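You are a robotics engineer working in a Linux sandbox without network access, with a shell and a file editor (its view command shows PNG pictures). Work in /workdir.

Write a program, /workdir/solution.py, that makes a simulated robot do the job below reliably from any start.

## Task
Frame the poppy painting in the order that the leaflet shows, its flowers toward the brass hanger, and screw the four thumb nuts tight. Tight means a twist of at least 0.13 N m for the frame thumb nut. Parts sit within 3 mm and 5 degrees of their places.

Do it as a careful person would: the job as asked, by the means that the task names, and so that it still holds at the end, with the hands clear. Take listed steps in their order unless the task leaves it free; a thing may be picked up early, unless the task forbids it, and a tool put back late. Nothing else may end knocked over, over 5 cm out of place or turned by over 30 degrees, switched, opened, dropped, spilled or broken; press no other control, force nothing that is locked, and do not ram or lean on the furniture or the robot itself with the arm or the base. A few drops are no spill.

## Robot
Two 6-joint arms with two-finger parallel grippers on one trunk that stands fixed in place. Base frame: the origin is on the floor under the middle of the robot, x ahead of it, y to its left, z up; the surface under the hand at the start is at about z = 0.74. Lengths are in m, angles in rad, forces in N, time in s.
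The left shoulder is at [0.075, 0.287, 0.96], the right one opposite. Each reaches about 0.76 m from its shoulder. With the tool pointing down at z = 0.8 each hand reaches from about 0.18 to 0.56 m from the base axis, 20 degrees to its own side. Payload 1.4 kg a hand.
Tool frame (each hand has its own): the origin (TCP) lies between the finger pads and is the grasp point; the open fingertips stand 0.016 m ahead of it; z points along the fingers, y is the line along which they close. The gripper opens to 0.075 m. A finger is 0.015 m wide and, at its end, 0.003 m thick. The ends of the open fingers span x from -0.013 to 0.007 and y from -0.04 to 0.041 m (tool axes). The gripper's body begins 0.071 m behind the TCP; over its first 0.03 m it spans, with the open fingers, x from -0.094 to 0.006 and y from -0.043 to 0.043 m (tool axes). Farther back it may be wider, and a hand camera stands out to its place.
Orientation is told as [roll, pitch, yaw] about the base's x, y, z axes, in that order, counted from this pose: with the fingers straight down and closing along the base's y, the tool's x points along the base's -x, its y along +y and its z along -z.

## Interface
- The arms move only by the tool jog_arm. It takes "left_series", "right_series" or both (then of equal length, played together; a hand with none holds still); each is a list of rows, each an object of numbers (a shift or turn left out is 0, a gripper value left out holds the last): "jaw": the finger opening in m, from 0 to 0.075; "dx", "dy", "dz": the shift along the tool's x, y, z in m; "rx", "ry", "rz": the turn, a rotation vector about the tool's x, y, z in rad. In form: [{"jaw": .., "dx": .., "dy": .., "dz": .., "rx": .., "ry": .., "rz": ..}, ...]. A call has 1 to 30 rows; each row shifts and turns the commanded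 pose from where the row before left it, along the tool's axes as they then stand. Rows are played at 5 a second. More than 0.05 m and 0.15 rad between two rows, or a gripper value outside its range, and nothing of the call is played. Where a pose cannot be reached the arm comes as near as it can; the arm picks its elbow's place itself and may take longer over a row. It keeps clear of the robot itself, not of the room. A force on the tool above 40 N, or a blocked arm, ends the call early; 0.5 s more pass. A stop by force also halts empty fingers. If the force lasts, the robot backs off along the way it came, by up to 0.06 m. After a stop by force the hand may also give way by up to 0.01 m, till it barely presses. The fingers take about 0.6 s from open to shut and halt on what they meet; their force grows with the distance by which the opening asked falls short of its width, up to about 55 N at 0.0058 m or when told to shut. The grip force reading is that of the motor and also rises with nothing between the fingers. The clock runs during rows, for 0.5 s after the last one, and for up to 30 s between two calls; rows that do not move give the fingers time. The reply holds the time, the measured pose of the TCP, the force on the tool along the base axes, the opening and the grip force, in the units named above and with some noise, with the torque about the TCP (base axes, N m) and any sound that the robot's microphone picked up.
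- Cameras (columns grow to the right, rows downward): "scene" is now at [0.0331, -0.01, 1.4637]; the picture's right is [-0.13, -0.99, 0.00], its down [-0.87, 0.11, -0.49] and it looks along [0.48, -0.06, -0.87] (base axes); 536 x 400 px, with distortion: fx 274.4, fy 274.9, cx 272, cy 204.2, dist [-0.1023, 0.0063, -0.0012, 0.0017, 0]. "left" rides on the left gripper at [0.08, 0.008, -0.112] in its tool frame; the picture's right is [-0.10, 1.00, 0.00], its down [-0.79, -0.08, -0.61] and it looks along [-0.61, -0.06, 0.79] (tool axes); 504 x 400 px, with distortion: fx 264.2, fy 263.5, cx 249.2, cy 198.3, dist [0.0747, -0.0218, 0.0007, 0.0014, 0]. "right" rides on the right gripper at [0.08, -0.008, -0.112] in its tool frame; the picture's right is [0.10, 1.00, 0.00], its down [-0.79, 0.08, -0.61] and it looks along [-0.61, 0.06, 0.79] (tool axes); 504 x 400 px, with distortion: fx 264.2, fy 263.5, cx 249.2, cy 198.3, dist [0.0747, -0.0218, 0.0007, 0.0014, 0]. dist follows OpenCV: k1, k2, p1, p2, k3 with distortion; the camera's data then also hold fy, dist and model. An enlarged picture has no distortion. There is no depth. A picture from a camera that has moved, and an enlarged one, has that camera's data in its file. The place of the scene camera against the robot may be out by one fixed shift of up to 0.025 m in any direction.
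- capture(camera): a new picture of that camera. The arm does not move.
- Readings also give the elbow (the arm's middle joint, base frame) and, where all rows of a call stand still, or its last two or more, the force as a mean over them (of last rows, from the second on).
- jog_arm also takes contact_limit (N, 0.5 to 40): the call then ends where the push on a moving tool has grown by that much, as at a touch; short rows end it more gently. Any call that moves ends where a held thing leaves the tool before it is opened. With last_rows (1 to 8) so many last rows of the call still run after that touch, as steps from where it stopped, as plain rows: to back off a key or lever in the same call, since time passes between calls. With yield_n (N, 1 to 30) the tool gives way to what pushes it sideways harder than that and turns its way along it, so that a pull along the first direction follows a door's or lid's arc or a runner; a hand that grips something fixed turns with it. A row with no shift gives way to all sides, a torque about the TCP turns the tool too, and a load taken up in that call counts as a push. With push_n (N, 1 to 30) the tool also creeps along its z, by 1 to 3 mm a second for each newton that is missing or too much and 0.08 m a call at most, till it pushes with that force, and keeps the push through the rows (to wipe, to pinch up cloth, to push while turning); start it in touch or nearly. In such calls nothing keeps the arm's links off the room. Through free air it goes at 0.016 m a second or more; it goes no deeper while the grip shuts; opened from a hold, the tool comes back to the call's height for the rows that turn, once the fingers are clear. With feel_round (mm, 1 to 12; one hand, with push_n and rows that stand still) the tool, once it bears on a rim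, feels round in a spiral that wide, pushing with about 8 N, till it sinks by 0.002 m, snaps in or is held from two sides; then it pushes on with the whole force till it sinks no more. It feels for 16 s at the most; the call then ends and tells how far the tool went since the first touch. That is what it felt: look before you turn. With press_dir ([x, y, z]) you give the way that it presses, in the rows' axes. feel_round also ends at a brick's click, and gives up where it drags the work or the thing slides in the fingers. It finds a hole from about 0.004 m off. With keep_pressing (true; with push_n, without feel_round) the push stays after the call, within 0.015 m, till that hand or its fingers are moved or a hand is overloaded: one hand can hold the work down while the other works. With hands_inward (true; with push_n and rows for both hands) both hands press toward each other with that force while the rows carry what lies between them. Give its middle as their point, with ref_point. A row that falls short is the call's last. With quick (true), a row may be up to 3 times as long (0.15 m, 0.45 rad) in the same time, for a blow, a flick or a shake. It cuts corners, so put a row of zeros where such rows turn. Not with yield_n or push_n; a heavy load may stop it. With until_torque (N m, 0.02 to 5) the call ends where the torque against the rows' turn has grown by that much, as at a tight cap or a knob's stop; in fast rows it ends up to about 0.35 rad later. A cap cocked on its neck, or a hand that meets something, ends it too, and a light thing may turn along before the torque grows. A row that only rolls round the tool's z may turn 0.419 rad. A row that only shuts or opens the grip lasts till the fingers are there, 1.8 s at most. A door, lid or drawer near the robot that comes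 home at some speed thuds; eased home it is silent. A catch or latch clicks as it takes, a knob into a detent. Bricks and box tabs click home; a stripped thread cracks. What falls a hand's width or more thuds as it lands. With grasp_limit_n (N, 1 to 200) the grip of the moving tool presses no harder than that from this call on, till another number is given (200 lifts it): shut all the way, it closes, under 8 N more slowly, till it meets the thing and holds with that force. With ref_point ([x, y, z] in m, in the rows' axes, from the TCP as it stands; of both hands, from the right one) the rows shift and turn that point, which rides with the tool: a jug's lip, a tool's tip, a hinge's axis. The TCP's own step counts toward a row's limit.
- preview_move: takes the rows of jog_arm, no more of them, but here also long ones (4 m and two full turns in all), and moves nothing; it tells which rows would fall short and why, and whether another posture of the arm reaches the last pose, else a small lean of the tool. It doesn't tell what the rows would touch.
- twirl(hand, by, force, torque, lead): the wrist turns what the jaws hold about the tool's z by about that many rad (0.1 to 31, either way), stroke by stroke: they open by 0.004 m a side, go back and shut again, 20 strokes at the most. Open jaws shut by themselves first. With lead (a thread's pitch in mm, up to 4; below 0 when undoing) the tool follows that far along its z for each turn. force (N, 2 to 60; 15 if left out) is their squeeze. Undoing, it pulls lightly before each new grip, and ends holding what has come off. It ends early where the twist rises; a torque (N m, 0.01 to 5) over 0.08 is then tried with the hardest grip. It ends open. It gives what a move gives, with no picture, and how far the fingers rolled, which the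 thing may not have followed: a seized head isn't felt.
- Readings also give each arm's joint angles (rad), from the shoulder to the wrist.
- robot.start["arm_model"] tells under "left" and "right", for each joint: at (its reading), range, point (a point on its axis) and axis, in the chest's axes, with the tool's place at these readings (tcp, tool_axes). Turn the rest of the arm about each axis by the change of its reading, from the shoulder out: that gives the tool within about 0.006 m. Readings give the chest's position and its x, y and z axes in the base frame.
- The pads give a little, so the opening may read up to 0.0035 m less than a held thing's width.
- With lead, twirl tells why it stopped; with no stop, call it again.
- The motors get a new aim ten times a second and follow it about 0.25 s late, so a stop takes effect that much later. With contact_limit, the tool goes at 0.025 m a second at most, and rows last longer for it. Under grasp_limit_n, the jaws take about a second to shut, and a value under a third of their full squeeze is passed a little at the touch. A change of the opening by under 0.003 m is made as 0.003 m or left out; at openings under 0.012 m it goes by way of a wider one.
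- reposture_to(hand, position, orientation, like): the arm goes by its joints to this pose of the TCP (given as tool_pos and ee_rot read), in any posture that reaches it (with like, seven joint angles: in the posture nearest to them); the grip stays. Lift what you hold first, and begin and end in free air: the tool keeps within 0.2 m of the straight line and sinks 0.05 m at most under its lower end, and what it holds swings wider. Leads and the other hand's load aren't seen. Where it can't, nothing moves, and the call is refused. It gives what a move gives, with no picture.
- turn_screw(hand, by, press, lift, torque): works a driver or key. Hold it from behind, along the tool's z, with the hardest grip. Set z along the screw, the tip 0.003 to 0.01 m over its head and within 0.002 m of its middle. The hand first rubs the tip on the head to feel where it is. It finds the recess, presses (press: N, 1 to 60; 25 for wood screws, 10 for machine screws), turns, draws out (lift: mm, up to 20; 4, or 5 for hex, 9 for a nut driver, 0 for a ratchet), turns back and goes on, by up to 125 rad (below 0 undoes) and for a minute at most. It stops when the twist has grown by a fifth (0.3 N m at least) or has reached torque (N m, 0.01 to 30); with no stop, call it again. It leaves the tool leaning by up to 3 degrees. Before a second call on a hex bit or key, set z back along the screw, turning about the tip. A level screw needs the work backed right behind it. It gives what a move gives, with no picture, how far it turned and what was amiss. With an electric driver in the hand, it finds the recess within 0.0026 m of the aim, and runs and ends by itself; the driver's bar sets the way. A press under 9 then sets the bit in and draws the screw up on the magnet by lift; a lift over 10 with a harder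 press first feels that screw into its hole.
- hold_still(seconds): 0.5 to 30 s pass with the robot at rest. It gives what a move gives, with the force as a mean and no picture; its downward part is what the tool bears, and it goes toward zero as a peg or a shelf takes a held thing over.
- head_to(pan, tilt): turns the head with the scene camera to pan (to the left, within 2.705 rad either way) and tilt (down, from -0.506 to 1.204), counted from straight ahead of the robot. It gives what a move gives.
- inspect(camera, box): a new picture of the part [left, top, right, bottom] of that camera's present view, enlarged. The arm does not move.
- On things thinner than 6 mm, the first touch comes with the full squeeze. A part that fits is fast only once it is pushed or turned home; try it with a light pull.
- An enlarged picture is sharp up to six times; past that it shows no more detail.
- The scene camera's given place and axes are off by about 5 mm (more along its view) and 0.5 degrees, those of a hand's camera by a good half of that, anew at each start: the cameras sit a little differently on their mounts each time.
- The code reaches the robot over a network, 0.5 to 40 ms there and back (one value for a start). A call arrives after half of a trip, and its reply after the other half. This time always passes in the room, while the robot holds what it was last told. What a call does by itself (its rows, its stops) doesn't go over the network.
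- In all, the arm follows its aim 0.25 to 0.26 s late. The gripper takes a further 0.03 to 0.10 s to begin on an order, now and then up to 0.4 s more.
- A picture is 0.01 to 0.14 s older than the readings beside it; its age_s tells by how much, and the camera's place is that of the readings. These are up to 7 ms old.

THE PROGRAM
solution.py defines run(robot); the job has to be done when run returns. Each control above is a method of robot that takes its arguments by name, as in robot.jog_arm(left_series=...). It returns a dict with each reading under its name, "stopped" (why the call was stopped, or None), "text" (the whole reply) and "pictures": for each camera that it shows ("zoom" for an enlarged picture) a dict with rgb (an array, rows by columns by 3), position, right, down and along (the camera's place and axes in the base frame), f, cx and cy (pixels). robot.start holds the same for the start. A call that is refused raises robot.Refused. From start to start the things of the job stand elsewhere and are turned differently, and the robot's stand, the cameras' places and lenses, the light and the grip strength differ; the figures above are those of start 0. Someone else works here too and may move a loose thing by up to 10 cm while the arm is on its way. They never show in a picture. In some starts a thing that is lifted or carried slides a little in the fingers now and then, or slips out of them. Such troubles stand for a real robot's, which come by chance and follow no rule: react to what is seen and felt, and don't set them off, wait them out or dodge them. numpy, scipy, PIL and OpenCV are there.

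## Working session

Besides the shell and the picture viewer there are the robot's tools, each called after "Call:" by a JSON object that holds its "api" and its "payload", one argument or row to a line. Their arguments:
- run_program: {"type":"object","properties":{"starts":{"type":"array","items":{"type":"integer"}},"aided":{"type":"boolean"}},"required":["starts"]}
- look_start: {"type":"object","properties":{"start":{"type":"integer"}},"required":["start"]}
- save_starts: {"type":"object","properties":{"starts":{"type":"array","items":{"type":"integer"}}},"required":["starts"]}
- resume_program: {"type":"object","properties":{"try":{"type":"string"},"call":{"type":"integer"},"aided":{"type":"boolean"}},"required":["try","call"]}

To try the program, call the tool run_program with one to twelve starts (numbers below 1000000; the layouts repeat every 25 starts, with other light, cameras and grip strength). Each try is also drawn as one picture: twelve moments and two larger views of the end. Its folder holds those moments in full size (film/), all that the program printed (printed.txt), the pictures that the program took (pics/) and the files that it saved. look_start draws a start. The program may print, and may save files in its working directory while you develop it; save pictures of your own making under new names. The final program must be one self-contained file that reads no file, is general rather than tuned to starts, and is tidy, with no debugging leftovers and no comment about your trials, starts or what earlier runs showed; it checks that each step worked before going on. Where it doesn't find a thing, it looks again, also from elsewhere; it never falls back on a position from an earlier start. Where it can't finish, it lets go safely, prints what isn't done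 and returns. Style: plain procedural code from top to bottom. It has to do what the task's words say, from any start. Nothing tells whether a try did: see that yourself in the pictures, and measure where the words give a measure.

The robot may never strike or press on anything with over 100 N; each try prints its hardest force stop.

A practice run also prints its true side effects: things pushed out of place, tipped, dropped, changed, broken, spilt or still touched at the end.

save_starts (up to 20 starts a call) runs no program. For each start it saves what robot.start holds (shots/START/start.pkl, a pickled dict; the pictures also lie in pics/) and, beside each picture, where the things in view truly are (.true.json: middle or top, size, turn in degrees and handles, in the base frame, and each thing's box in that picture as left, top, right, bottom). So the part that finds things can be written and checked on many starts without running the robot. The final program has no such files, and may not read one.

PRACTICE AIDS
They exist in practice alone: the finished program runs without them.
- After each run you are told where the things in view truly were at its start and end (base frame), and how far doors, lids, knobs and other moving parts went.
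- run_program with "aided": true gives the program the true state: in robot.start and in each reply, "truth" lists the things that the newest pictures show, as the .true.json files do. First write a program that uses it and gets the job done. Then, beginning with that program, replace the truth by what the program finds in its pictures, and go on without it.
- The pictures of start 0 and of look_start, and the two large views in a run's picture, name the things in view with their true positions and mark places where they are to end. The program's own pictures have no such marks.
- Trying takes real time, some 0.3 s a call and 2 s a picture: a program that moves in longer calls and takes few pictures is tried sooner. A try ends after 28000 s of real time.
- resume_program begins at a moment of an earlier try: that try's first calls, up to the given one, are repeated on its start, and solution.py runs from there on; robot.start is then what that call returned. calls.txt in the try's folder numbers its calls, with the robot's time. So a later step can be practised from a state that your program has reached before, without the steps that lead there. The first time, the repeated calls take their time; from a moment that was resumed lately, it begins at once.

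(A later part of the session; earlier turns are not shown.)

```bash
cd /workdir/dev && cat act.py lay.py
```

```text
# ---------------------------------------------------------------- going about

def obstacles(but=()):
    return scenery(but) + W.room


def corners_of(name):
    boxes = solids(W.parts[name])
    return np.array(list(itertools.product(*zip(boxes[:, :3].min(0), boxes[:, 3:].max(0)))))


def travel(hand, T, jaw=None):
    """Swing by the joints to a pose, raised on the way as far as hand and load need to pass over things."""
    arm = W.arms[hand]
    start = arm.goal.copy()
    arm.fix = np.eye(4)
    end = joints_for(hand, T)[0]
    rough = [forward(hand, start + (end - start) * s) for s in np.linspace(0, 1, 9)]
    length = sum(max(norm(gap(a, b)[:3]), 0.33 * norm(gap(a, b)[3:])) for a, b in zip(rough, rough[1:]))
    share = np.linspace(0, 1, int(length / (0.025 if arm.load else 0.035)) + 4)
    poses = np.array([modelled(hand, start + (end - start) * s, 0, arm.model) for s in 0.5 * share + 0.5 * share ** 2 * (3 - 2 * share)])
    points, things = hand_points(arm.jaw), obstacles(arm.load[:1] if arm.load else ())
    if arm.load:
        low, high = corners_of(arm.load[0])[[0, -1]]
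        spread = np.stack(np.meshgrid(*[np.linspace(a, b, n) for a, b, n in zip(low, high, (11, 9, 2))]), -1)
        points = np.vstack([points, apply(arm.load[1], spread.reshape(-1, 3))])
    X = points @ np.swapaxes(poses[:, :3, :3], 1, 2) + poses[:, None, :3, 3]
    lifts = np.arange(0, 0.16, 0.015)
    room = np.array([np.minimum(distance(X + lift * UP, things), X[..., 2] + lift - TABLE - 0.015).min(1) for lift in lifts])
    wanted = np.minimum(0.018, np.interp(share, [0, 0.25, 0.75, 1], [room[0, 0], 0.018, 0.018, room[0, -1]]))
    lift = lifts[np.minimum(room - wanted + 0.001, 0).argmax(0)]
    lift = np.array([(lift - 0.015 * np.abs(np.arange(len(lift)) - k)).max() for k in range(len(lift))])
    path = [joints_for(hand, shifted(P, up * UP))[0] for P, up in zip(poses, lift)]
    path += [joints_for(hand, shifted(T, up * UP))[0] for up in np.arange(lift[-1] - 0.015, -0.001, -0.015)]
    trail('travel', hand, T[:3, 3] * 1000, lift=lift.max(), room=(room - wanted).max(0).min(), margin=joints_for(hand, T)[1])
    stop = follow(hand, path, jaw)
    take_up_miss(hand, 0.6)
    return stop


def hand_views(hand, views):
    return [dict(view, T=tool(hand) @ W.arms[hand].camera) for view in views]


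def refit(name, views, spread, reaches=(8, 5, 3, 2), pivot=(0, 0, 0)):
    """Lay a part's outline on the pictures. spread holds how far it may move along and about its own axes."""
    thing = W.parts[name]
    axes = np.kron(np.eye(2), thing['T'][:3, :3])
    covariance = axes @ np.diag(np.maximum(spread, 1e-5) ** 2) @ axes.T
    motion, share, count, _ = align(views, [thing], scenery([name]), apply(thing['T'], pivot), covariance, reaches)
    trail('refit', name, gap(thing['T'], motion @ thing['T']) * 1000, share=share, count=count, views=views,
          things=([dict(thing, T=motion @ thing['T'])], scenery([name])))
    if share > 0.4 and count > 20:
        thing['T'] = motion @ thing['T']
    return share * (count > 20)


def sight(hand, name, first=False):
    """Look with a hand's camera, and make the hand's pose agree with a part's."""
    view = capture(hand)
    if first:
        locate(hand, [view], wide=0.06, study=True)
        refit(name, hand_views(hand, [view]), [0.005, 0.005, 0, 0, 0, 0.04], (12, 8, 5, 3))
    locate(hand, [view], [name])
    return hand_views(hand, [view])


def scene_view(points):
    return enlarge('scene', W.scene, points, 0.08)


def hold(hand, name):
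    W.arms[hand].load = (name, inv(tool(hand)) @ W.parts[name]['T'])


def in_pocket(name):
    D = inv(W.parts['back']['T']) @ W.parts[name]['T']
    return np.r_[D[:3, 3] - [0, 0, SEAT[name]], D[2, :2], wrap(yaw_of(D), np.pi)]


# ---------------------------------------------------------------- the layers

PINCHED = ('painting', 'pane')


def choose(name, back):
    """The easiest way to bring a layer from where it lies into the back."""
    ways, T = [], W.parts[name]['T']
    there, here = obstacles([name] + LAYERS[:LAYERS.index(name)]), obstacles(LAYERS[:LAYERS.index(name) + 1] + ['back'])
    here.append(dict(W.parts['back'], T=back))
    grips = pinch_grips(name) if name in PINCHED else border_grips(name)
    for hand in SIDE:
        picks = pinch_picks(hand, grips, T, there) if name in PINCHED else [border_picks(hand, grips, T, there)]
        able = np.nonzero(picks[0] > 0)[0]
        for flip in (0, np.pi)[:1 if name == 'painting' else 2] if len(able) else ():
            seat, some = flat(0, 0, SEAT[name], flip), [grips[k] for k in able]
            if name in PINCHED:
                places = pinch_places(hand, name, some, back @ seat, here)
            else:
                raised = np.array([back @ flat(0, 0, WALL_H + 0.002, flip) for _ in some])
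                places = [border_picks(hand, some, raised[0], here)]
            for i, k in enumerate(able):
                way = SimpleNamespace(hand=hand, grip=grips[k], seat=seat, ease=min(picks[0][k], places[0][i]),
                                      pick=[a[k] for a in picks[1:]], place=[a[i] for a in places[1:]])
                way.score = way.ease - grips[k].cost - 0.2 * sum(way.pick + way.place[1:]) + 0.03 * (hand == W.last)
                ways.append(way)
    return max(ways, key=lambda way: way.score + 10 * (way.ease > 0), default=None)


def measure_load(hand, name, view, loose=False):
    """See how a held part sits in the fingers: a pinched sheet by the scene camera, others by the hand's own."""
    carry_loads()
    pivot = inv(W.arms[hand].load[1])[:3, 3]
    if name in PINCHED:
        near = norm(W.parts[name]['T'][:2, 3] - W.parts['back']['T'][:2, 3]) < 0.05
        view = scene_view(np.vstack([apply(W.parts[n]['T'], corners_of(n)) for n in [name] + ['back'] * int(near)]))
        if near:
            motion = align([view], [W.parts['back']], scenery(['back']), W.parts['back']['T'][:3, 3],
                           [0.003, 0.003, 1e-5, 1e-5, 1e-5, 0.01], (8, 5, 3, 2))[0]
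            view['T'] = inv(motion) @ view['T']
        share = refit(name, [view], [0.003, 0.003, 0.0003, 0.01, 0.01, 0.04], (14, 8, 5, 3, 2), pivot)
    else:
        share = refit(name, [view], np.array([0.002, 0.002, 0.002, 0.03, 0.03, 0.02]), (10, 6, 4, 3, 2), pivot)
    hold(hand, name)
    return share


def take_by_border(hand, name, grip, force):
    """Take a part by its border from above and raise it. Returns whether it is held."""
    arm = W.arms[hand]

    def over(height=0.014):
        return shifted(W.parts[name]['T'] @ grip.T, height * UP)

    travel(hand, over(0.045), grip.width + 0.009)
    sight(hand, name, True)
    settle(hand, over, 0.02 * UP, lambda: norm(miss_of(hand, over())[:2]) < 0.002, lambda: sight(hand, name), 3)
    line(hand, over(0), 0.004)
    trail('at grip', miss_of(hand, over(0)) * 1000)
    set_jaw(hand, 0.0, 6, grasp_limit_n=force)
    trail('jaw', arm.jaw, _T['last'][hand + '_grip_force'])
    hold(hand, name)
    line(hand, over(0.045), 0.01)
    measure_load(hand, name, capture(hand))
    return abs(arm.jaw - grip.width) < 0.004


def pinch_path(grip, dips, jaws, tilts, count=11):
    """Poses in a sheet's axes, and openings, with the lower finger under the sheet's edge; each goes from .. to."""
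    rows = np.column_stack([np.linspace(*span, count) for span in (dips, jaws, tilts)])
    return np.array([under_edge(grip, *row) for row in rows]), rows[:, 1]


def take_by_pinch(hand, name, way):
    """Reach under a sheet's edge, nip it lightly, tip it up until it lies flat between the fingers and lift it."""
    arm, grip, (dip, tilt) = W.arms[hand], way.grip, way.pick

    def at(back, height=0.0):
        return shifted(W.parts[name]['T'] @ scoop(grip, dip, back), height * UP)

    travel(hand, at(0.018, 0.04), PINCH_JAW)
    sight(hand, name, True)
    line(hand, at(0.022, 0.008), 0.008)
    take_up_miss(hand, 0.7)
    sight(hand, name)
    line(hand, at(0.016), 0.003)
    line(hand, at(0), 0.004)
    sight(hand, name)
    trail('scooped', miss_of(hand, at(0)) * 1000, arm.force)
    T, nip = W.parts[name]['T'], OVERLAP * np.tan(dip) + THICK[name]
    through(hand, steps(intended(hand), T @ under_edge(grip, dip, nip), 0.0015), [PINCH_JAW, nip + 0.003], grasp_limit_n=5)
    set_jaw(hand, 0.0, 6)
    trail('nipped', arm.jaw, nip, _T['last'][hand + '_grip_force'], arm.force); check_truth(name)
    poses = T @ pinch_path(grip, (dip, tilt), (nip, THICK[name]), (0.0, tilt))[0]
    if through(hand, poses):
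        line(hand, poses[-1], 0.005)
    set_jaw(hand, 0.0, 4, grasp_limit_n=30)
    trail('closed', arm.jaw, _T['last'][hand + '_grip_force'], arm.force); check_truth(name)
    arm.load = (name, inv(grip.T))
    line(hand, shifted(intended(hand), 0.035 * UP), 0.01)
    measure_load(hand, name, None)
    trail('load', gap(np.eye(4), grip.T @ arm.load[1]) * 1000); true_of('rest', T[:3, 3])
    return arm.jaw > 0.0005


def holding_at(hand, T):
    """The tool's pose that puts the held part at a pose in the back's axes."""
    return W.parts['back']['T'] @ T @ inv(W.arms[hand].load[1])


def come_over(hand, name, T, point, back, near):
    """Bring the held part to a pose in the back's axes, until the cameras show a point of it near its goal."""
    arm = W.arms[hand]

    def near_enough():
        miss = miss_of(hand, holding_at(hand, T), apply(arm.load[1], point))
        trail('over', name, miss * 1000)
        return norm(miss[:3] * [1, 1, 0.4]) + 0.06 * abs(miss[5]) < near

    travel(hand, shifted(holding_at(hand, T), (STUD_H + 0.025 - apply(T, point)[2]) * UP))
    measure_load(hand, name, sight(hand, 'back', True)[0])
    return settle(hand, lambda: holding_at(hand, T), W.parts['back']['T'][:3, :3] @ back, near_enough,
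                  lambda: measure_load(hand, name, sight(hand, 'back')[0]), 6)


def lay_in(hand, name, way):
    """Dip one corner of a sheet into the pocket, slide it to the side wall, push its edge to the far wall and let go."""
    arm, side = W.arms[hand], way.grip.side
    edge = edge_frame(side)
    tilt = way.place[1] if name in PINCHED else 0.0055 / half_length(side)
    sign = -1 if (inv(edge) @ way.grip.T)[1, 0] > 0 else 1
    roll, low = sign * 0.005 / half_length(side + 1), max(SEAT[name] - 0.0015, WALL_H - 0.007)
    corner = apply(edge, [2 * half_length(side), -sign * half_length(side + 1), 0])
    axes = (way.seat @ edge)[:3, :3] * [1, -sign, 1]

    def sheet(ahead, aside, height, tilt=tilt, roll=0.0):
        return shifted(way.seat @ tipped(side, tilt, roll), axes @ [ahead, aside, height - SEAT[name]])

    come_over(hand, name, sheet(-0.003, -0.002, WALL_H + 0.004, roll=roll), corner, axes @ [0, -0.002, 0.022], 0.0018)
    mark(name + '_over')
    marks = [sheet(-0.003, -0.002, low, roll=roll), sheet(-0.003, 0.002, low, roll=roll), sheet(-0.002, 0.0015, low),
             sheet(0.0035, 0.001, low)]
    marks.append(sheet(0.0035, 0.001, SEAT[name] - 0.0005) if name in PINCHED else sheet(0.0035, 0.001, SEAT[name] + 0.003, 0))
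    for T in marks:
        line(hand, holding_at(hand, T), 0.002)
        trail('step', (apply(inv(W.parts['back']['T']) @ W.parts[name]['T'], corner) - apply(way.seat, corner)) @ axes * 1000, arm.force)
        check_truth(name)
    W.parts['back']['T'] = W.parts['back']['T'] @ pose(axes @ [0.0025, 0.0005, 0])
    if name in PINCHED:
        poses, jaws = pinch_path(way.grip, (tilt, way.place[0]), (0.013, 0.02), (tilt, letting_go(name, side)))
        poses = W.parts['back']['T'] @ shifted(way.seat @ poses, 0.001 * axes[:, 0]) @ inv(arm.load[1] @ way.grip.T)
        set_jaw(hand, 0.013, 3)
        arm.load = None
        through(hand, poses[1:], jaws[1:])
        check_truth(name)
        line(hand, poses[-1] @ pose([0, 0, -0.022]), 0.003)
    else:
        set_jaw(hand, way.grip.width + 0.007, 3)
        arm.load = None
    W.parts[name]['T'] = W.parts['back']['T'] @ way.seat
    line(hand, shifted(intended(hand), 0.04 * UP), 0.012)


def lay_on(hand, name, way):
    """Lower the frame over the studs."""
    arm = W.arms[hand]
    for attempt in range(5):
        come_over(hand, name, shifted(way.seat, (STUD_H + 0.003 - WALL_H) * UP), np.zeros(3), 0.015 * UP, 0.0009)
        mark(name + '_over')
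        line(hand, shifted(intended(hand), (W.parts['back']['T'][2, 3] + STUD_H - 0.008 - W.parts[name]['T'][2, 3]) * UP), 0.002)
        trail('down', in_pocket(name) * 1000, arm.force); check_truth(name)
        measure_load(hand, name, sight(hand, 'back')[0])
        tops = apply(inv(W.parts['back']['T']) @ W.parts[name]['T'], [[i * STUD_X, j * STUD_Y, 0] for i, j in CORNERS])[:, 2]
        trail('tops', tops * 1000)
        if tops.max() < STUD_H - 0.002:
            break
        line(hand, shifted(intended(hand), 0.03 * UP), 0.006)
    line(hand, shifted(intended(hand), (W.parts['back']['T'][2, 3] + WALL_H - 0.001 - W.parts[name]['T'][2, 3]) * UP), 0.003)
    trail('down', in_pocket(name) * 1000, arm.force); check_truth(name)
    set_jaw(hand, way.grip.width + 0.007, 3)
    arm.load = None
    W.parts[name]['T'] = W.parts['back']['T'] @ way.seat
    line(hand, shifted(intended(hand), 0.05 * UP), 0.012)


def overhang(name):
    """For each side of the pocket, how far a sheet reaches over its wall and how high it lies there, at both ends."""
    D = inv(W.parts['back']['T']) @ W.parts[name]['T']
    X = apply(D, [[i * SHEET_X, j * SHEET_Y, 0] for i, j in CORNERS])
    ends = [apply(inv(edge_frame(side)), X) for side in range(4)]
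    ends = np.array([sorted(e[np.argsort(e[:, 0])[:2]].tolist(), key=lambda p: p[1]) for e in ends])
    return -ends[..., 0] - 0.001, ends[..., 2] - SEAT[name]


def inspect_seat(hand, name):
    views = sight(hand, 'back')
    views.append(enlarge(hand, views[0], apply(W.parts['back']['T'], corners_of('back')), 0))
    refit('back', views, [0.002, 0.002, 0, 0, 0, 0.02])
    refit(name, views, [0.002, 0.002, 0.003, 0.05, 0.05, 0.02], (10, 6, 3, 2))
    over, high = overhang(name)
    trail('SEAT', name, in_pocket(name) * 1000, 'over', over.mean(1) * 1000, 'high', high.mean(1) * 1000)
    check_truth(name)
    snap('seat', W.parts['back']['T'][:3, 3], 0.085)
    return high.max() < 0.6 * (WALL_H - SEAT[name])


def nudge(name):
    """Push a sheet that lies on a wall into the pocket, through that wall's gap. Returns the hand that did it."""
    over, high = overhang(name)
    side = int((over.mean(1) + 0.3 * high.mean(1)).argmax())
    start = max(over[side].max(), 0) + 0.006
    poses, costs = pushes(side, 0.006 * np.sign(over[side, 1] - over[side, 0]), start)
    inward, things = edge_frame(side)[:3, 0], obstacles(LAYERS[:LAYERS.index(name) + 1])
    stages = [(W.parts['back']['T'] @ shifted(poses, d), 0, things) for d in (0 * UP, (start + 0.003) * inward, 0.04 * UP)]
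    scores = {hand: ease(hand, stages) - costs + 0.2 * (hand == W.last) for hand in SIDE}
    hand = max(scores, key=lambda hand: scores[hand].max())
    T = poses[scores[hand].argmax()]
    trail('NUDGE', name, hand, side, start, scores[hand].max())

    def at(ahead, height):
        return W.parts['back']['T'] @ shifted(T, ahead * inward + height * UP)

    use(hand)
    travel(hand, at(0, 0.04), 0.0)
    sight(hand, 'back', True)
    settle(hand, lambda: at(0, 0.012), 0.02 * UP, lambda: norm(miss_of(hand, at(0, 0.012))[:3]) < 0.002,
           lambda: sight(hand, 'back'), 3)
    line(hand, at(0, 0), 0.004)
    line(hand, at(start + 0.0025, 0), 0.002)
    line(hand, at(start - 0.005, 0), 0.003)
    line(hand, at(start - 0.005, 0.05), 0.012)
    D = inv(W.parts['back']['T']) @ W.parts[name]['T']
    W.parts[name]['T'] = W.parts['back']['T'] @ flat(0, 0, SEAT[name], np.round(yaw_of(D) / np.pi) * np.pi)
    return hand


def use(hand):
    if hand != W.last:
        park(W.last)
    W.last = hand
```

```bash
cd /workdir/dev && cat nut.py trail.py aided.py exp18.py exp20.py dbg.py show.py; ls ../runs | tail -20
```

```text
# ---------------------------------------------------------------- the nuts

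NUT_JAW = 0.038
FRAME_TOP = WALL_H + FRAME_H
HEADINGS = np.radians(np.arange(-150, 151, 5))
LEANS = np.array([0.26, 0.38, 0.5, 0.62, 0.74, 0.86])


def nut_grips(headings, lean, low):
    """Tool poses, counted from the middle of what a nut stands on, with the fingertips low over it."""
    R = tool_axes(headings, lean)
    middle = np.array([-0.001, 0, TIP - (0.009 - low - 0.006 * np.sin(lean)) / np.cos(lean)])
    return pose(0.009 * UP - R @ middle, R)


def bearing(hand, point):
    return np.arctan2(*(point - shoulder(hand))[1::-1])


def stud(k, height=FRAME_TOP):
    return apply(W.parts['back']['T'], [CORNERS[k][0] * STUD_X, CORNERS[k][1] * STUD_Y, height])


def widest_stroke(hand, point, things):
    """The lean, and the first and last heading, of the longest turn that the hand can make round a point."""
    best = (0.0, 0.0, 0.0)
    headings = bearing(hand, point) + HEADINGS
    for lean in LEANS[:-1]:
        able = ease(hand, [(shifted(nut_grips(headings, lean, 0.003), point), NUT_JAW, things)]) > 0.15
        ends = np.flatnonzero(np.diff(np.r_[0, able, 0])).reshape(-1, 2)
        for first, last in ends:
            if headings[last - 1] - headings[first] > best[1] - best[2] + 0.2:
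                best = (lean, headings[last - 1], headings[first])
    return best


def see_held_nut(hand, view):
    """Find the hole of the held nut in an enlarged picture. Returns how clearly it shows."""
    name = W.arms[hand].load[0]
    carry_loads()
    T = W.parts[name]['T']
    view = enlarge(hand, view, apply(T, [[0.016 * i, 0.016 * j, NUT_H] for i, j in CORNERS]), 0)
    hole, contrast = find_disc(view, T @ pose(NUT_H * UP), HOLE_R, 0.006)
    W.parts[name]['T'] = shifted(T, hole - apply(T, NUT_H * UP))
    trail('held nut', (hole - apply(T, NUT_H * UP)) * 1000, contrast=contrast, views=[view], things=([W.parts[name]], []))
    hold(hand, name)
    return contrast


def take_nut(hand, name, heading, lean):
    arm = W.arms[hand]

    def over(height=0.018):
        return shifted(nut_grips(heading, lean, 0.002), W.parts[name]['T'][:3, 3] + height * UP)

    def look():
        view = capture(hand)
        locate(hand, [view])
        view = enlarge(hand, hand_views(hand, [view])[0], W.parts[name]['T'][:3, 3] + 0.03 * np.array([[1, 1, 0], [-1, -1, 0], [1, -1, 0]]))
        refit(name, [view], [0.004, 0.004, 0, 0, 0, 0], (24, 12, 6, 3))

    travel(hand, over(0.06), NUT_JAW)
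    view = capture(hand)
    locate(hand, [view], wide=0.06, study=True)
    refit(name, hand_views(hand, [view]), [0.006, 0.006, 0, 0, 0, 0], (12, 8, 5, 3))
    settle(hand, over, 0.02 * UP, lambda: norm(miss_of(hand, over())[:2]) < 0.0015, look, 3)
    line(hand, shifted(intended(hand), (over(0)[2, 3] - tool(hand)[2, 3]) * UP), 0.004)
    look()
    trail('at nut', miss_of(hand, over(0)) * 1000)
    set_jaw(hand, 0.0, 6, grasp_limit_n=25)
    held = inv(tool(hand)) @ W.parts[name]['T']
    arm.load = (name, shifted(held, [0, -held[1, 3], 0]))
    trail('jaw', arm.jaw, held[:3, 3] * 1000)
    line(hand, over(0.05), 0.012)
    see_held_nut(hand, capture(hand))
    return abs(arm.jaw - 2 * NUT_R) < 0.003


def put_nut(hand, name, k, heading, lean):
    """Touch the frame with the held nut to learn its height, then slip it over a stud. Returns whether it went on."""
    arm, R = W.arms[hand], tool_axes(heading, lean)
    beside = W.parts['back']['T'][:3, :3] @ [-0.03 * CORNERS[k][0], -0.003 * CORNERS[k][1], 0]
    offset = np.zeros(3)

    def over(height, aside=0.0):
        return pose(stud(k, height) + offset + aside - R @ arm.load[1][:3, 3], R)

    def foot():
        """The height of the nut's foot. Under pressure the links take up a sixth of what the readings fall short."""
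        return W.parts[name]['T'][2, 3] - TABLE + (tool(hand)[2, 3] - intended(hand)[2, 3]) / 6

    def look():
        view = capture(hand)
        near = enlarge(hand, view, stud(k) + 0.03 * np.array([[1, 1, 0], [-1, -1, 0], [1, -1, 0]]), 0)
        locate(hand, [view], ['back', 'frame'], level=True)
        return hand_views(hand, [near])[0]

    travel(hand, over(STUD_H + 0.025, beside))
    view = capture(hand)
    locate(hand, [view], wide=0.06, study=True)
    see_held_nut(hand, hand_views(hand, [view])[0])
    line(hand, over(FRAME_TOP + 0.012, beside), 0.008)
    take_up_miss(hand)
    line(hand, over(FRAME_TOP - 0.007, beside), 0.003)
    trail('touch', (foot() - FRAME_TOP) * 1000, (tool(hand)[2, 3] - intended(hand)[2, 3]) * 1000, arm.force); true_of('nut', stud(k))
    arm.fix = pose((FRAME_TOP - foot()) * UP) @ arm.fix
    line(hand, over(STUD_H + 0.015, beside), 0.008)
    see_held_nut(hand, capture(hand))
    for attempt in range(8):
        def near_enough():
            miss = miss_of(hand, over(STUD_H + 0.013), arm.load[1][:3, 3])
            trail('over stud', miss * 1000)
            return norm(miss[:2]) < 0.0007

        def find_stud():
            view = look()
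            shift, score = find_pin(view, stud(k), STUD_R, STUD_H - FRAME_TOP, 0.007)
            trail('pin', shift * 1000, score=score, views=[view], things=([dict(W.parts['back'], T=shifted(W.parts['back']['T'], shift))], [W.parts['frame']]))
            if score > 0.3:
                offset[:] = shift

        settle(hand, lambda: over(STUD_H + 0.013), 0.014 * UP, near_enough, find_stud, 5)
        true_of('nut', stud(k))
        line(hand, shifted(intended(hand), -(foot() - STUD_H + 0.011) * UP), 0.003)
        look()
        trail('on stud', (foot() - STUD_H) * 1000, (W.parts[name]['T'][:3, 3] - stud(k, STUD_H) - offset) * 1000, arm.force); true_of('nut', stud(k)); true_of('back')
        if foot() < STUD_H - 0.003:
            return True
        line(hand, shifted(intended(hand), 0.025 * UP), 0.008)
    return False


def see_assembly(hand):
    """Follow the stacked parts in a hand's picture."""
    view = capture(hand)
    names = ['back'] + LAYERS + list(W.mounted)
    B = W.parts['back']['T']
    motion, share, count, _ = align([view], [W.parts[n] for n in names], scenery(names), B[:3, 3],
                                    [0.004, 0.004, 0.001, 0.004, 0.004, 0.03], (10, 6, 3, 2))
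    trail('assembly', gap(B, motion @ B) * 1000, share=share, views=[view], things=([dict(W.parts[n], T=motion @ W.parts[n]['T']) for n in names], []))
    level = flat(*(motion @ B)[:2, 3], TABLE, yaw_of(motion @ B))
    for n in names:
        W.parts[n]['T'] = level @ inv(B) @ W.parts[n]['T']
    W.arms[hand].fix = level @ inv(motion @ B) @ W.arms[hand].fix
    return hand_views(hand, [view])[0]

import pickle, time
_T=dict(n=0,t0=time.time(),log=open('trail.txt','w'))
np.set_printoptions(precision=2,suppress=True,linewidth=220)
def _draw(view,things,others):
    im=np.clip(view['rgb'],0,255).astype(np.uint8)[:,:,::-1].copy()
    if view['blind'] is not None:
        cs,_=cv2.findContours((view['blind']>0).astype(np.uint8),cv2.RETR_LIST,cv2.CHAIN_APPROX_NONE); cv2.drawContours(im,cs,-1,(255,128,0),1)
    if things:
        X,n,step=outline(view,things,others)
        if len(X):
            f,st,us=find_edges(view,X,n,step,3)
            for uv,a,b,c in zip(project(view,X),f,st,us):
                if c: cv2.circle(im,tuple(np.round(uv*16).astype(int).tolist()),14,(0,255,0) if b>0.2 and abs(a)<0.9*max(1,view['f'][0]/900) else (0,0,255),-1,cv2.LINE_AA,4)
    return im
def trail(tag,*a,views=None,things=None,**k):
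    s=f"[{_T.get('calls',0)} {_T.get('clock',0):.0f}s {time.time()-_T['t0']:.0f}r] {tag} "+' '.join(str(x) for x in a)+' '+' '.join(f'{n}={round(float(v),4) if isinstance(v,(float,np.floating)) else v}' for n,v in k.items())
    if views is not None:
        _T['n']+=1; s+=f" pic={_T['n']}"
        ims=[_draw(v,*(things or ([],[]))) for v in views]; H=max(i.shape[0] for i in ims)
        pickle.dump((tag,a,[dict(v,rgb=cv2.imencode('.jpg',np.clip(v['rgb'],0,255).astype(np.uint8),[cv2.IMWRITE_JPEG_QUALITY,98,cv2.IMWRITE_JPEG_SAMPLING_FACTOR,cv2.IMWRITE_JPEG_SAMPLING_FACTOR_444])[1],blind=None if v['blind'] is None else np.packbits(v['blind']>0)) for v in views],things,{h:(tool(h),m.jaw) for h,m in W.arms.items()}),open(f"v{_T['n']:03d}.pkl",'wb'))
        cv2.imwrite(f"v{_T['n']:03d}.jpg",np.hstack([cv2.copyMakeBorder(i,0,H-i.shape[0],0,0,0) for i in ims]))
    _T['log'].write(s+'\n'); _T['log'].flush()
class Spy:
    def __init__(s,r): s._r=r; s.start=r.start; s.Refused=r.Refused
    def __getattr__(s,n):
        f=getattr(s._r,n)
        def call(**k):
            r=f(**k); _T['calls']=_T.get('calls',0)+1; _T['clock']=r.get('clock',_T.get('clock',0)); _T['last']=r
            if n in('capture','inspect'):
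                for c,p in r.get('pictures',{}).items(): p['src']=(_T['calls'],k.get('camera'),n)
            if r.get('truth') is not None: _T['truth']=r['truth']
            if 'sound' in r['text'] or 'heard' in r['text']: trail('SOUND',[l for l in r['text'].split('\n') if 'sound' in l or 'heard' in l])
            return r
        return call
_view_of=view_of
def view_of(p): return dict(_view_of(p),src=p.get('src'))
def truth(*names):
    for t in _T.get('truth',[]):
        if any(n in t['name'] for n in names): trail('TRUE',t['name'],t['centre'],t['yaw'],'tilt',t['tilt'],t['foot_top_z'])
def snap(tag,X,half=0.08,hand=None):
    cam=hand or 'scene'
    v=capture(hand) if hand else W.scene
    z=enlarge(cam,v,np.array(X)+np.array([[half,half,0],[-half,-half,0],[half,-half,0],[-half,half,0]]))
    trail('snap',tag,views=[v,z] if hand else [z])

def mark(tag):
    d={k:v for k,v in vars(W).items() if k!='robot'}
    pickle.dump((d,_T.get('calls',0)),open(f"mark_{tag}.pkl",'wb')); trail('MARK',tag,'call',_T.get('calls',0))
def unmark(robot,run,tag):
    import glob
    d,_T['calls']=pickle.load(open(glob.glob(f'/workdir/runs/{run}*/mark_{tag}.pkl')[0],'rb')); vars(W).update(d); W.robot=Spy(robot); return W.robot

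KIND={'frame back':'back','poppy painting':'painting','red window mount':'red','cream window mount':'cream','gilt slip':'gilt','acrylic pane':'pane','walnut frame':'frame','frame thumb nut':'nut'}
PARK={'left':pose([0.21,0.35,1.0],tool_axes(0.3,0.25)),'right':pose([0.19,-0.47,1.0],tool_axes(-0.9,0.25))}
def park(h):
    if hasattr(W,'room'): travel(h,PARK[h],OPEN)
    else: swing(h,inverse(h,PARK[h])[0],OPEN)
def box(T,*b): return {'kind':'box','T':T,'blocks':np.array([block(*b,'unsure')]),'rods':np.zeros((0,6))}
def make_room():
    P=W.parts
    ymax=max(0.43,max(apply(P[n]['T'],[[i*a,j*b,0] for i,j in CORNERS])[:,1].max() for n,a,b in (('frame',.096,.076),('pane',.075,.055)))+0.02)
    x=np.mean([P[n]['T'][0,3] for n in ('back','frame','painting')])+0.16
    W.room=[box(pose(),-0.3,0.17,-0.43,0.43,0.7,0.90),box(pose(),-0.3,1,ymax,1,0.7,1.5),box(pose([x,0,0.74],ry(0.45)),0,0.1,-0.25,0.21,0,0.3)]
def check_truth(name):
    r=W.robot.capture(camera='scene'); d={KIND.get(t['name']):t for t in r.get('truth') or []}
    if name in d and 'back' in d:
        t,b=d[name],d['back']; B=flat(*b['centre'][:2],0.74,np.radians(b['yaw']))@pose([0,-0.012,0])
        trail('TRUE',name,t['centre'],'yaw',t['yaw'],'tilt',t['tilt'],t['foot_top_z'],'in back',apply(inv(B),t['centre'])*1000,'back',b['centre'],b['yaw'])
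    elif name in d: t=d[name]; trail('TRUE',name,t['centre'],'yaw',t['yaw'],'tilt',t['tilt'],t['foot_top_z'])
def aided_start(robot,hands=('right',)):
    W.robot=robot=Spy(robot)
    W.arms={h:new_arm(robot.start,h) for h in SIDE}
    for h in SIDE: park(h)
    r=robot.capture(camera='scene'); W.scene=view_of(r['pictures']['scene']); k=0
    for t in r['truth']:
        if t['name'] in KIND:
            kind=name=KIND[t['name']]; T=flat(t['centre'][0],t['centre'][1],0.754 if kind in THICK else 0.74,np.radians(t['yaw']))
            if kind=='back': T=T@pose([0,-0.012,0])
            if kind=='nut': name=f'nut{k}'; k+=1
            W.parts[name]=part(kind,T)
            if kind in THICK: W.parts[name+' rest']=part('rest',shifted(T,[0,0,-0.014]))
    vs=[enlarge('scene',W.scene,np.array([[0.45,y+.22,.75],[0.45,y-.22,.75]]),0) for y in (0.3,-0.15)]
    mv=[t for t in scenery() if t['kind']!='rest']; ot=[t for t in scenery() if t['kind']=='rest']
    def mv_cam(M):
        W.scene['T']=inv(M)@W.scene['T']
        for v in vs: v['T']=W.scene['T']
    C=W.scene['T'][:3,3]
    mv_cam(best_motion(vs[1],mv,ot,C,lattice((.03,.003),(.03,.003),(.03,.01),(0,1),(0,1),(0,1)),4)[0])
    for it in range(2):
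        mv_cam(align(vs,mv,ot,C,[.03]*3+[.01]*3,(14,8,5,3) if it==0 else (3,2))[0])
        for n,t in W.parts.items():
            if t['kind']!='rest': t['T']=align(vs,[t],scenery([n]),t['T'][:3,3],[.003,.003,1e-6,1e-6,1e-6,.02],(5,3,2))[0]@t['T']
    for h in hands:
        s=SIDE[h]; views=[]; qs=[]
        for x,y,hd,lean,roll in [(0.40,0.2,0,0.2,0),(0.42,0.08,-0.9,0.55,0.0),(0.34,0.12,0.2,0.1,-0.9),(0.48,0.2,0.1,0.6,0.6)]:
            T=pose([x,y*s,0.90],tool_axes(hd*s,lean,roll*s)); swing(h,inverse(h,T)[0],OPEN); set_jaw(h,OPEN,1)
            views.append(capture(h)); a=W.arms[h]; qs.append((a.q.copy(),a.slack))
        find_fingertips(h,views); a=W.arms[h]
        now=(a.q,a.slack)
        for i,(v,(a.q,a.slack)) in enumerate(zip(views,qs)):
            a.fix=np.eye(4); locate(h,[dict(v,blind=finger_mask(dict(v,T=a.camera),np.eye(4),a.jaw))],wide=0.16 if i==0 else 0.09,study=True)
        trail('model',np.degrees(a.model[:6]),a.model[6:]*1000)
        if h!=hands[-1]: park(h)
    make_room()
def goto(h,T,jaw=None):
    q,m=joints_for(h,T); trail('goto',h,T[:3,3]*1000,margin=m); W.arms[h].fix=np.eye(4); swing(h,joints_for(h,T)[0],jaw)
def refind(name,views,spread=(.004,.004,1e-5,1e-5,1e-5,.02),reaches=(8,5,3,2)):
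    t=W.parts[name]; M,share,count,cov=align(views,[t],scenery([name]),t['T'][:3,3],spread,reaches)
    d=gap(t['T'],M@t['T']); t['T']=M@t['T']; trail('refind',name,d*1000,share=share,count=count,views=views,things=([t],scenery([name])))
def say(tag,r): trail(tag,'\n    '+r['text'].replace('\n','\n    '))
def true_of(name,near=None):
    r=W.robot.capture(camera='scene'); out=[t for t in r['truth'] if name in t['name']]
    if near is not None: out=sorted(out,key=lambda t:norm(np.array(t['centre'][:2])-near[:2]))[:1]
    for t in out: trail('TRUE',t['name'],t['centre'],'yaw',t.get('yaw'),'tilt',t.get('tilt'),t.get('foot_top_z'))
    return out
def raw_start(robot):
    W.robot=Spy(robot); return W.robot
def brief(tag,r,h='right'):
    keep=[l for l in r['text'].split('\n') if not any(k in l for k in ('left_' if h=='right' else 'right_','chest','head pan','elbow','joint angles','joints allow','mean force'))]
    trail(tag,' | '.join(keep).replace(h+'_',''))
def zoom(h,box,tag=''):
    p=W.robot.inspect(camera=h,box=box)['pictures']['zoom']; trail('zoom'+tag,views=[view_of(p)])
def run(robot):
    aided_start(robot,('left','right')); mark('cal')
    for name in LAYERS:
        way=choose(name,W.parts['back']['T']); h=way.hand
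        trail('WAY',name,h,way.ease,way.grip.side,np.degrees(way.pick+way.place),way.grip.cost)
        use(h)
        ok=take_by_pinch(h,name,way) if name in PINCHED else take_by_border(h,name,way.grip,40 if name=='frame' else 12)
        trail('HELD',ok)
        (lay_on if name=='frame' else lay_in)(h,name,way); mark(name+'_laid')
        for k in range(4):
            if inspect_seat(h,name) or name=='frame': break
            h=nudge(name)
        D=inv(W.parts['back']['T'])@W.parts[name]['T']
        W.parts[name]['T']=W.parts['back']['T']@way.seat
        mark(name)
    park(W.last); mark('stack')
def run(robot):
    robot=unmark(robot,'023_start24','stack'); h='right'; a=W.arms[h]; W.mounted={}; W.last=h
    nuts=[n for n in W.parts if n.startswith('nut')]
    n=min(nuts,key=lambda n:norm(W.parts[n]['T'][:2,3]-shoulder(h)[:2])); p=W.parts[n]['T'][:3,3].copy()
    k=int(np.argmin([norm((stud(k)-shoulder(h))[:2]) for k in range(4)]))
    trail('HELD',take_nut(h,n,bearing(h,p),0.26)); mark('nut')
    ok=put_nut(h,n,k,bearing(h,stud(k)),0.26); trail('ON',ok)
    if not ok: return
    set_jaw(h,NUT_JAW,3,grasp_limit_n=6); a.load=None; W.mounted[n]=k; W.parts[n]['T']=pose(stud(k,0.04)); mark('on')
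    lean,hi,lo=widest_stroke(h,stud(k),obstacles(['back',n]+LAYERS)); trail('range',lean,hi,lo); now=bearing(h,stud(k))
    def arc(p,q,step): return shifted(nut_grips(np.linspace(p,q,int(abs(p-q)/step)+2)[1:],lean,0.003),stud(k))
    for s in range(16):
        through(h,arc(now,hi,0.36),NUT_JAW,quick=True)
        v=see_assembly(h); z=enlarge(h,v,stud(k)+0.02*np.array([[1,1,0],[-1,-1,0],[1,-1,1]]),0)
        refit(n,[z],[0.0005,0.0005,0.002,0,0,0],(12,6,3)); trail('nut z',(W.parts[n]['T'][:3,3]-stud(k))*1000)
        G=arc(hi,hi,1)[0]; trail('err',miss_of(h,G)*1000)
        set_jaw(h,0.0,5); w=a.jaw; gf=_T['last']['right_grip_force']
        through(h,arc(hi,lo,0.3),quick=True); r=_T['last']; now=lo
        trail('STROKE',s,np.array(r['right_moment']),a.force,w,a.jaw,gf,r['right_grip_force'],miss_of(h,arc(lo,lo,1)[0])*1000)
        set_jaw(h,NUT_JAW,2)
        t=true_of('nut',stud(k)); true_of('back'); mark(f's{s}')
        if t and t[0]['foot_top_z'][0]<0.7755 and s>12: break
import json,sys,glob,pickle
import numpy as np, cv2
from util import loadpic,grid
np.set_printoptions(precision=4,suppress=True,linewidth=180)
def load(*names):
    g={}
    exec(''.join(open('/workdir/dev/'+n+'.py').read() for n in names),g)
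    return g
def draw(g,view,things,others=[],s=1.0):
    im=cv2.resize(np.clip(view['rgb'],0,255).astype(np.uint8)[:,:,::-1].copy(),None,fx=s,fy=s,interpolation=cv2.INTER_CUBIC)
    X,n,step=g['outline'](view,things,others)
    if len(X):
        f,st,us=g['find_edges'](view,X,n,step,3)
        for uv,a,b,c in zip(g['project'](view,X),f,st,us):
            col=(255,0,255) if not c else (0,255,0) if b>0.2 and abs(a)<0.9 else (0,0,255)
            cv2.circle(im,tuple(np.round(((uv+0.5)*s-0.5)*16).astype(int).tolist()),16,col,-1,cv2.LINE_AA,4)
    return im

def loadv(run,n):
    tag,a,views,things,tools=pickle.load(open(glob.glob(f'/workdir/runs/{run}*/v{n:03d}.pkl')[0],'rb'))
    for v in views:
        v['rgb']=cv2.imdecode(v['rgb'],1).astype(np.float32)
        if v['blind'] is not None: v['blind']=np.unpackbits(v['blind']).reshape(v['rgb'].shape[:2]).astype(np.float32)
    return tag,a,views,things,tools
import sys,cv2,numpy as np
# show.py run cols scale n n n ...
run=sys.argv[1]; cols=int(sys.argv[2]); s=float(sys.argv[3])
import glob
d=glob.glob(f'/workdir/runs/{run}*')[0]
ims=[]
for n in sys.argv[4:]:
    for k in (range(int(n.split('-')[0]),int(n.split('-')[-1])+1)):
        im=cv2.imread(f'{d}/v{k:03d}.jpg')
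        if im is None: continue
        im=cv2.resize(im,None,fx=s,fy=s,interpolation=cv2.INTER_AREA); cv2.putText(im,str(k),(4,16),0,0.55,(255,255,255),2); ims.append(im)
W=max(i.shape[1] for i in ims); H=max(i.shape[0] for i in ims)
ims=[cv2.copyMakeBorder(i,0,H-i.shape[0],0,W-i.shape[1],0) for i in ims]
while len(ims)%cols: ims.append(ims[0]*0)
cv2.imwrite('/tmp/a.png',np.vstack([np.hstack(ims[i:i+cols]) for i in range(0,len(ims),cols)]))
014_start24
015_start24
016_start24
016_start7
017_start21
018_start24
019_start24
020_start21
020_start30
021_start24
021_start5
022_start24
023_start13
023_start21
023_start24
023_start5
024_start46
024_start49
025_start24
026_start24
```

View /workdir/start0/pics/000_scene.png

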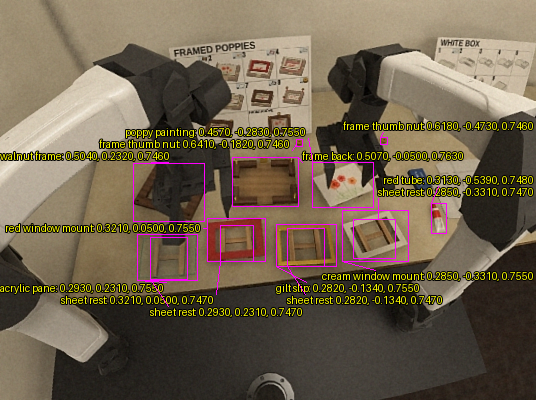

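```bash
cd /workdir/runs/026_start24 && grep -E "STROKE|MARK|TRUE|err |range" trail.txt | tail -75 | cut -c1-220; tail -5 calls.txt; ls | grep -v "^v" | head -50
```

```text
[387 423s 129r] TRUE frame thumb nut [0.42, -0.108, 0.806] yaw 2.0 tilt 1 [0.799, 0.812] 
[391 425s 134r] TRUE frame thumb nut [0.421, -0.107, 0.787] yaw 2.0 tilt 0 [0.78, 0.793] 
[392 425s 134r] TRUE frame back [0.496, -0.021, 0.763] yaw -89.0 tilt 0 [0.74, 0.785] 
[393 427s 135r] MARK on call 393 
[393 427s 135r] range 0.26 2.3990304797967505 -1.4406938745907742 
[396 428s 138r] err [-3.92 -3.93  3.73 13.06 -1.69 -0.04] 
[398 435s 148r] STROKE 0 [ 0.01 -0.09  0.09] [-5.7 -4.2 -1.2] 0.0216 0.0214 7.1 6.6 [ 0.06 -1.08  3.76 -5.63 -0.97 -0.83] 
[400 436s 149r] TRUE frame thumb nut [0.421, -0.106, 0.786] yaw 144.0 tilt 0 [0.78, 0.793] 
[401 436s 149r] TRUE frame back [0.497, -0.02, 0.763] yaw -89.0 tilt 0 [0.74, 0.785] 
[401 436s 149r] MARK s0 call 401 
[404 439s 152r] err [-2.4   4.12 -1.34 13.9  -3.42 -0.12] 
[406 445s 161r] STROKE 1 [-0.06 -0.11  0.09] [-4.  -3.5 -0.7] 0.0214 0.0202 7.6 4.4 [-0.83 -0.05  0.44  2.81  3.03 -1.57] 
[408 446s 163r] TRUE frame thumb nut [0.421, -0.106, 0.786] yaw -59.0 tilt 0 [0.779, 0.792] 
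[409 446s 163r] TRUE frame back [0.496, -0.02, 0.763] yaw -89.0 tilt 0 [0.74, 0.785] 
[409 446s 163r] MARK s1 call 409 
[412 449s 167r] err [-0.43  0.27  0.33  6.02 -5.49 -0.48] 
[414 455s 176r] STROKE 2 [-0.04 -0.09  0.09] [-1.5 -3.3 -0.8] 0.0207 0.0206 8.0 7.5 [-1.47  1.2   0.94  6.94  3.75 -3.66] 
[416 456s 178r] TRUE frame thumb nut [0.421, -0.106, 0.785] yaw 79.0 tilt 0 [0.779, 0.792] 
[417 456s 178r] TRUE frame back [0.496, -0.02, 0.763] yaw -89.0 tilt 0 [0.74, 0.785] 
[417 456s 178r] MARK s2 call 417 
[420 459s 183r] err [ 1.46  2.17  0.75  7.24 -3.96  3.44] 
[422 466s 194r] STROKE 3 [-0.03 -0.06  0.08] [-5.8 -4.8  1.3] 0.0211 0.0211 6.9 6.3 [-0.28  1.56  1.01  5.06  0.52 -3.82] 
[424 467s 196r] TRUE frame thumb nut [0.42, -0.106, 0.785] yaw -142.0 tilt 0 [0.778, 0.791] 
[425 467s 196r] TRUE frame back [0.496, -0.02, 0.763] yaw -89.0 tilt 0 [0.74, 0.785] 
[425 467s 196r] MARK s3 call 425 
[428 470s 204r] err [-0.13  4.02  0.26 14.27 -5.73  3.32] 
[430 476s 215r] STROKE 4 [-0.05 -0.02  0.1 ] [-0.5 -1.2 -0.3] 0.0214 0.0214 7.7 6.8 [ 0.28 -0.9   0.81 -2.28  0.91 -3.01] 
[432 477s 218r] TRUE frame thumb nut [0.42, -0.106, 0.784] yaw -3.0 tilt 0 [0.778, 0.791] 
[433 477s 219r] TRUE frame back [0.496, -0.02, 0.763] yaw -89.0 tilt 0 [0.74, 0.785] 
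[433 477s 219r] MARK s4 call 433 
[436 480s 226r] err [-0.23  2.58 -0.05 10.38 -3.2   3.92] 
[438 486s 238r] STROKE 5 [-0.02 -0.04  0.05] [-3.2 -2.9  0.8] 0.0216 0.0216 6.5 6.0 [ 0.8  -0.44 -0.03  1.08 -0.77 -1.56] 
[440 487s 239r] TRUE frame thumb nut [0.419, -0.106, 0.784] yaw 136.0 tilt 0 [0.777, 0.79] 
[441 487s 240r] TRUE frame back [0.496, -0.02, 0.763] yaw -90.0 tilt 0 [0.74, 0.785] 
[441 487s 240r] MARK s5 call 441 
[444 490s 247r] err [-0.13  2.61 -0.45  9.79  1.01  3.53] 
[446 496s 261r] STROKE 6 [-0.04 -0.05  0.07] [-5.6 -4.   1.6] 0.0218 0.0218 6.9 7.2 [ 1.16 -1.17 -0.04 -2.26 -5.54 -9.34] 
[448 497s 265r] TRUE frame thumb nut [0.419, -0.106, 0.783] yaw -78.0 tilt 0 [0.777, 0.79] 
[449 497s 265r] TRUE frame back [0.496, -0.02, 0.763] yaw -89.0 tilt 0 [0.74, 0.785] 
[449 497s 265r] MARK s6 call 449 
[452 500s 275r] err [-1.02  6.09 -0.92 18.65  3.16  4.56] 
[454 506s 288r] STROKE 7 [-0.01 -0.07  0.07] [-5.4 -3.3  0.7] 0.0211 0.0202 8.7 3.7 [ 1.41 -2.57  0.05 -7.13 -8.33 -8.31] 
[456 507s 292r] TRUE frame thumb nut [0.419, -0.106, 0.783] yaw 75.0 tilt 0 [0.776, 0.789] 
[457 507s 292r] TRUE frame back [0.495, -0.021, 0.763] yaw -90.0 tilt 0 [0.74, 0.785] 
[457 507s 292r] MARK s7 call 457 
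[460 510s 301r] err [-1.04  2.81 -1.43 19.19  2.72  5.19] 
[462 516s 315r] STROKE 8 [ 0.   -0.03  0.12] [-0.8 -1.8  1.6] 0.0209 0.0202 4.6 5.0 [-0.62 -0.9  -1.46 -3.19 -2.64 -4.54] 
[464 517s 319r] TRUE frame thumb nut [0.419, -0.106, 0.782] yaw -150.0 tilt 0 [0.776, 0.789] 
[465 517s 319r] TRUE frame back [0.495, -0.021, 0.763] yaw -89.0 tilt 0 [0.74, 0.785] 
[465 517s 319r] MARK s8 call 465 
[468 520s 328r] err [-1.48  5.27 -2.24 24.48  4.83  2.66] 
[470 527s 341r] STROKE 9 [ 0.04 -0.07  0.17] [-3.9 -4.1  1.4] 0.0207 0.0207 7.3 10.1 [  0.37  -1.75  -1.46  -5.99  -3.64 -15.21] 
[472 528s 344r] TRUE frame thumb nut [0.419, -0.106, 0.782] yaw -7.0 tilt 0 [0.775, 0.788] 
[473 528s 344r] TRUE frame back [0.495, -0.021, 0.763] yaw -89.0 tilt 0 [0.74, 0.785] 
[473 528s 344r] MARK s9 call 473 
[476 530s 350r] err [-0.6   7.07 -2.99 30.63  3.01  5.21] 
[478 537s 363r] STROKE 10 [-0.01 -0.04  0.07] [-2.5 -0.8  1.9] 0.0214 0.0046 6.8 0.1 [  1.67 -14.22  -2.96 -47.2   -5.16  -7.96] 
[480 538s 364r] TRUE frame thumb nut [0.419, -0.107, 0.782] yaw -18.0 tilt 0 [0.775, 0.788] 
[481 538s 364r] TRUE frame back [0.496, -0.022, 0.763] yaw -90.0 tilt 0 [0.74, 0.785] 
[481 538s 364r] MARK s10 call 481 
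[484 541s 371r] err [-2.02  9.39 -3.44 29.35  2.91  9.2 ] 
[486 548s 383r] STROKE 11 [-0.03 -0.05  0.03] [-3.3 -3.4  2. ] 0.0204 0.0207 6.6 4.0 [-0.44  2.7  -3.08 13.27  0.44 -0.98] 
[488 549s 384r] TRUE frame thumb nut [0.419, -0.106, 0.782] yaw -21.0 tilt 0 [0.775, 0.788] 
[489 549s 385r] TRUE frame back [0.497, -0.022, 0.763] yaw -91.0 tilt 0 [0.74, 0.785] 
[489 549s 385r] MARK s11 call 489 
[492 552s 391r] err [-3.31 10.36 -3.4  35.76  7.95 15.13] 
[494 558s 400r] STROKE 12 [-0.02  0.04  0.01] [-0.1  0.5  0.3] 0.0201 0.0 8.4 27.1 [  20.92   -2.84   -1.04  -45.34  -63.13 -910.44] 
[496 560s 403r] TRUE frame thumb nut [0.42, -0.107, 0.782] yaw -22.0 tilt 0 [0.775, 0.788] 
[497 560s 403r] TRUE frame back [0.497, -0.022, 0.763] yaw -90.0 tilt 0 [0.74, 0.785] 
[497 560s 403r] MARK s12 call 497 
[500 562s 411r] err [-2.86 10.07 -3.93 43.03 18.27 15.28] 
[502 568s 418r] STROKE 13 [-0.01  0.04  0.05] [ 4.   1.2 -1. ] 0.0202 0.0 7.1 0.1 [   12.08    26.82    -3.02    -2.62  -105.86 -2385.24] 
[504 569s 419r] TRUE frame thumb nut [0.421, -0.107, 0.782] yaw -22.0 tilt 0 [0.775, 0.788] 
[505 569s 420r] TRUE frame back [0.498, -0.022, 0.763] yaw -90.0 tilt 0 [0.74, 0.785] 
[505 569s 420r] MARK s13 call 505 
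501 565.6 s jog_arm
502 567.6 s jog_arm
503 568.8 s jog_arm
504 568.8 s capture
505 568.8 s capture
calls.txt
film
film.png
mark_nut.pkl
mark_on.pkl
mark_s0.pkl
mark_s1.pkl
mark_s10.pkl
mark_s11.pkl
mark_s12.pkl
mark_s13.pkl
mark_s2.pkl
mark_s3.pkl
mark_s4.pkl
mark_s5.pkl
mark_s6.pkl
mark_s7.pkl
mark_s8.pkl
mark_s9.pkl
pics
printed.txt
solution.py
trail.txt
```

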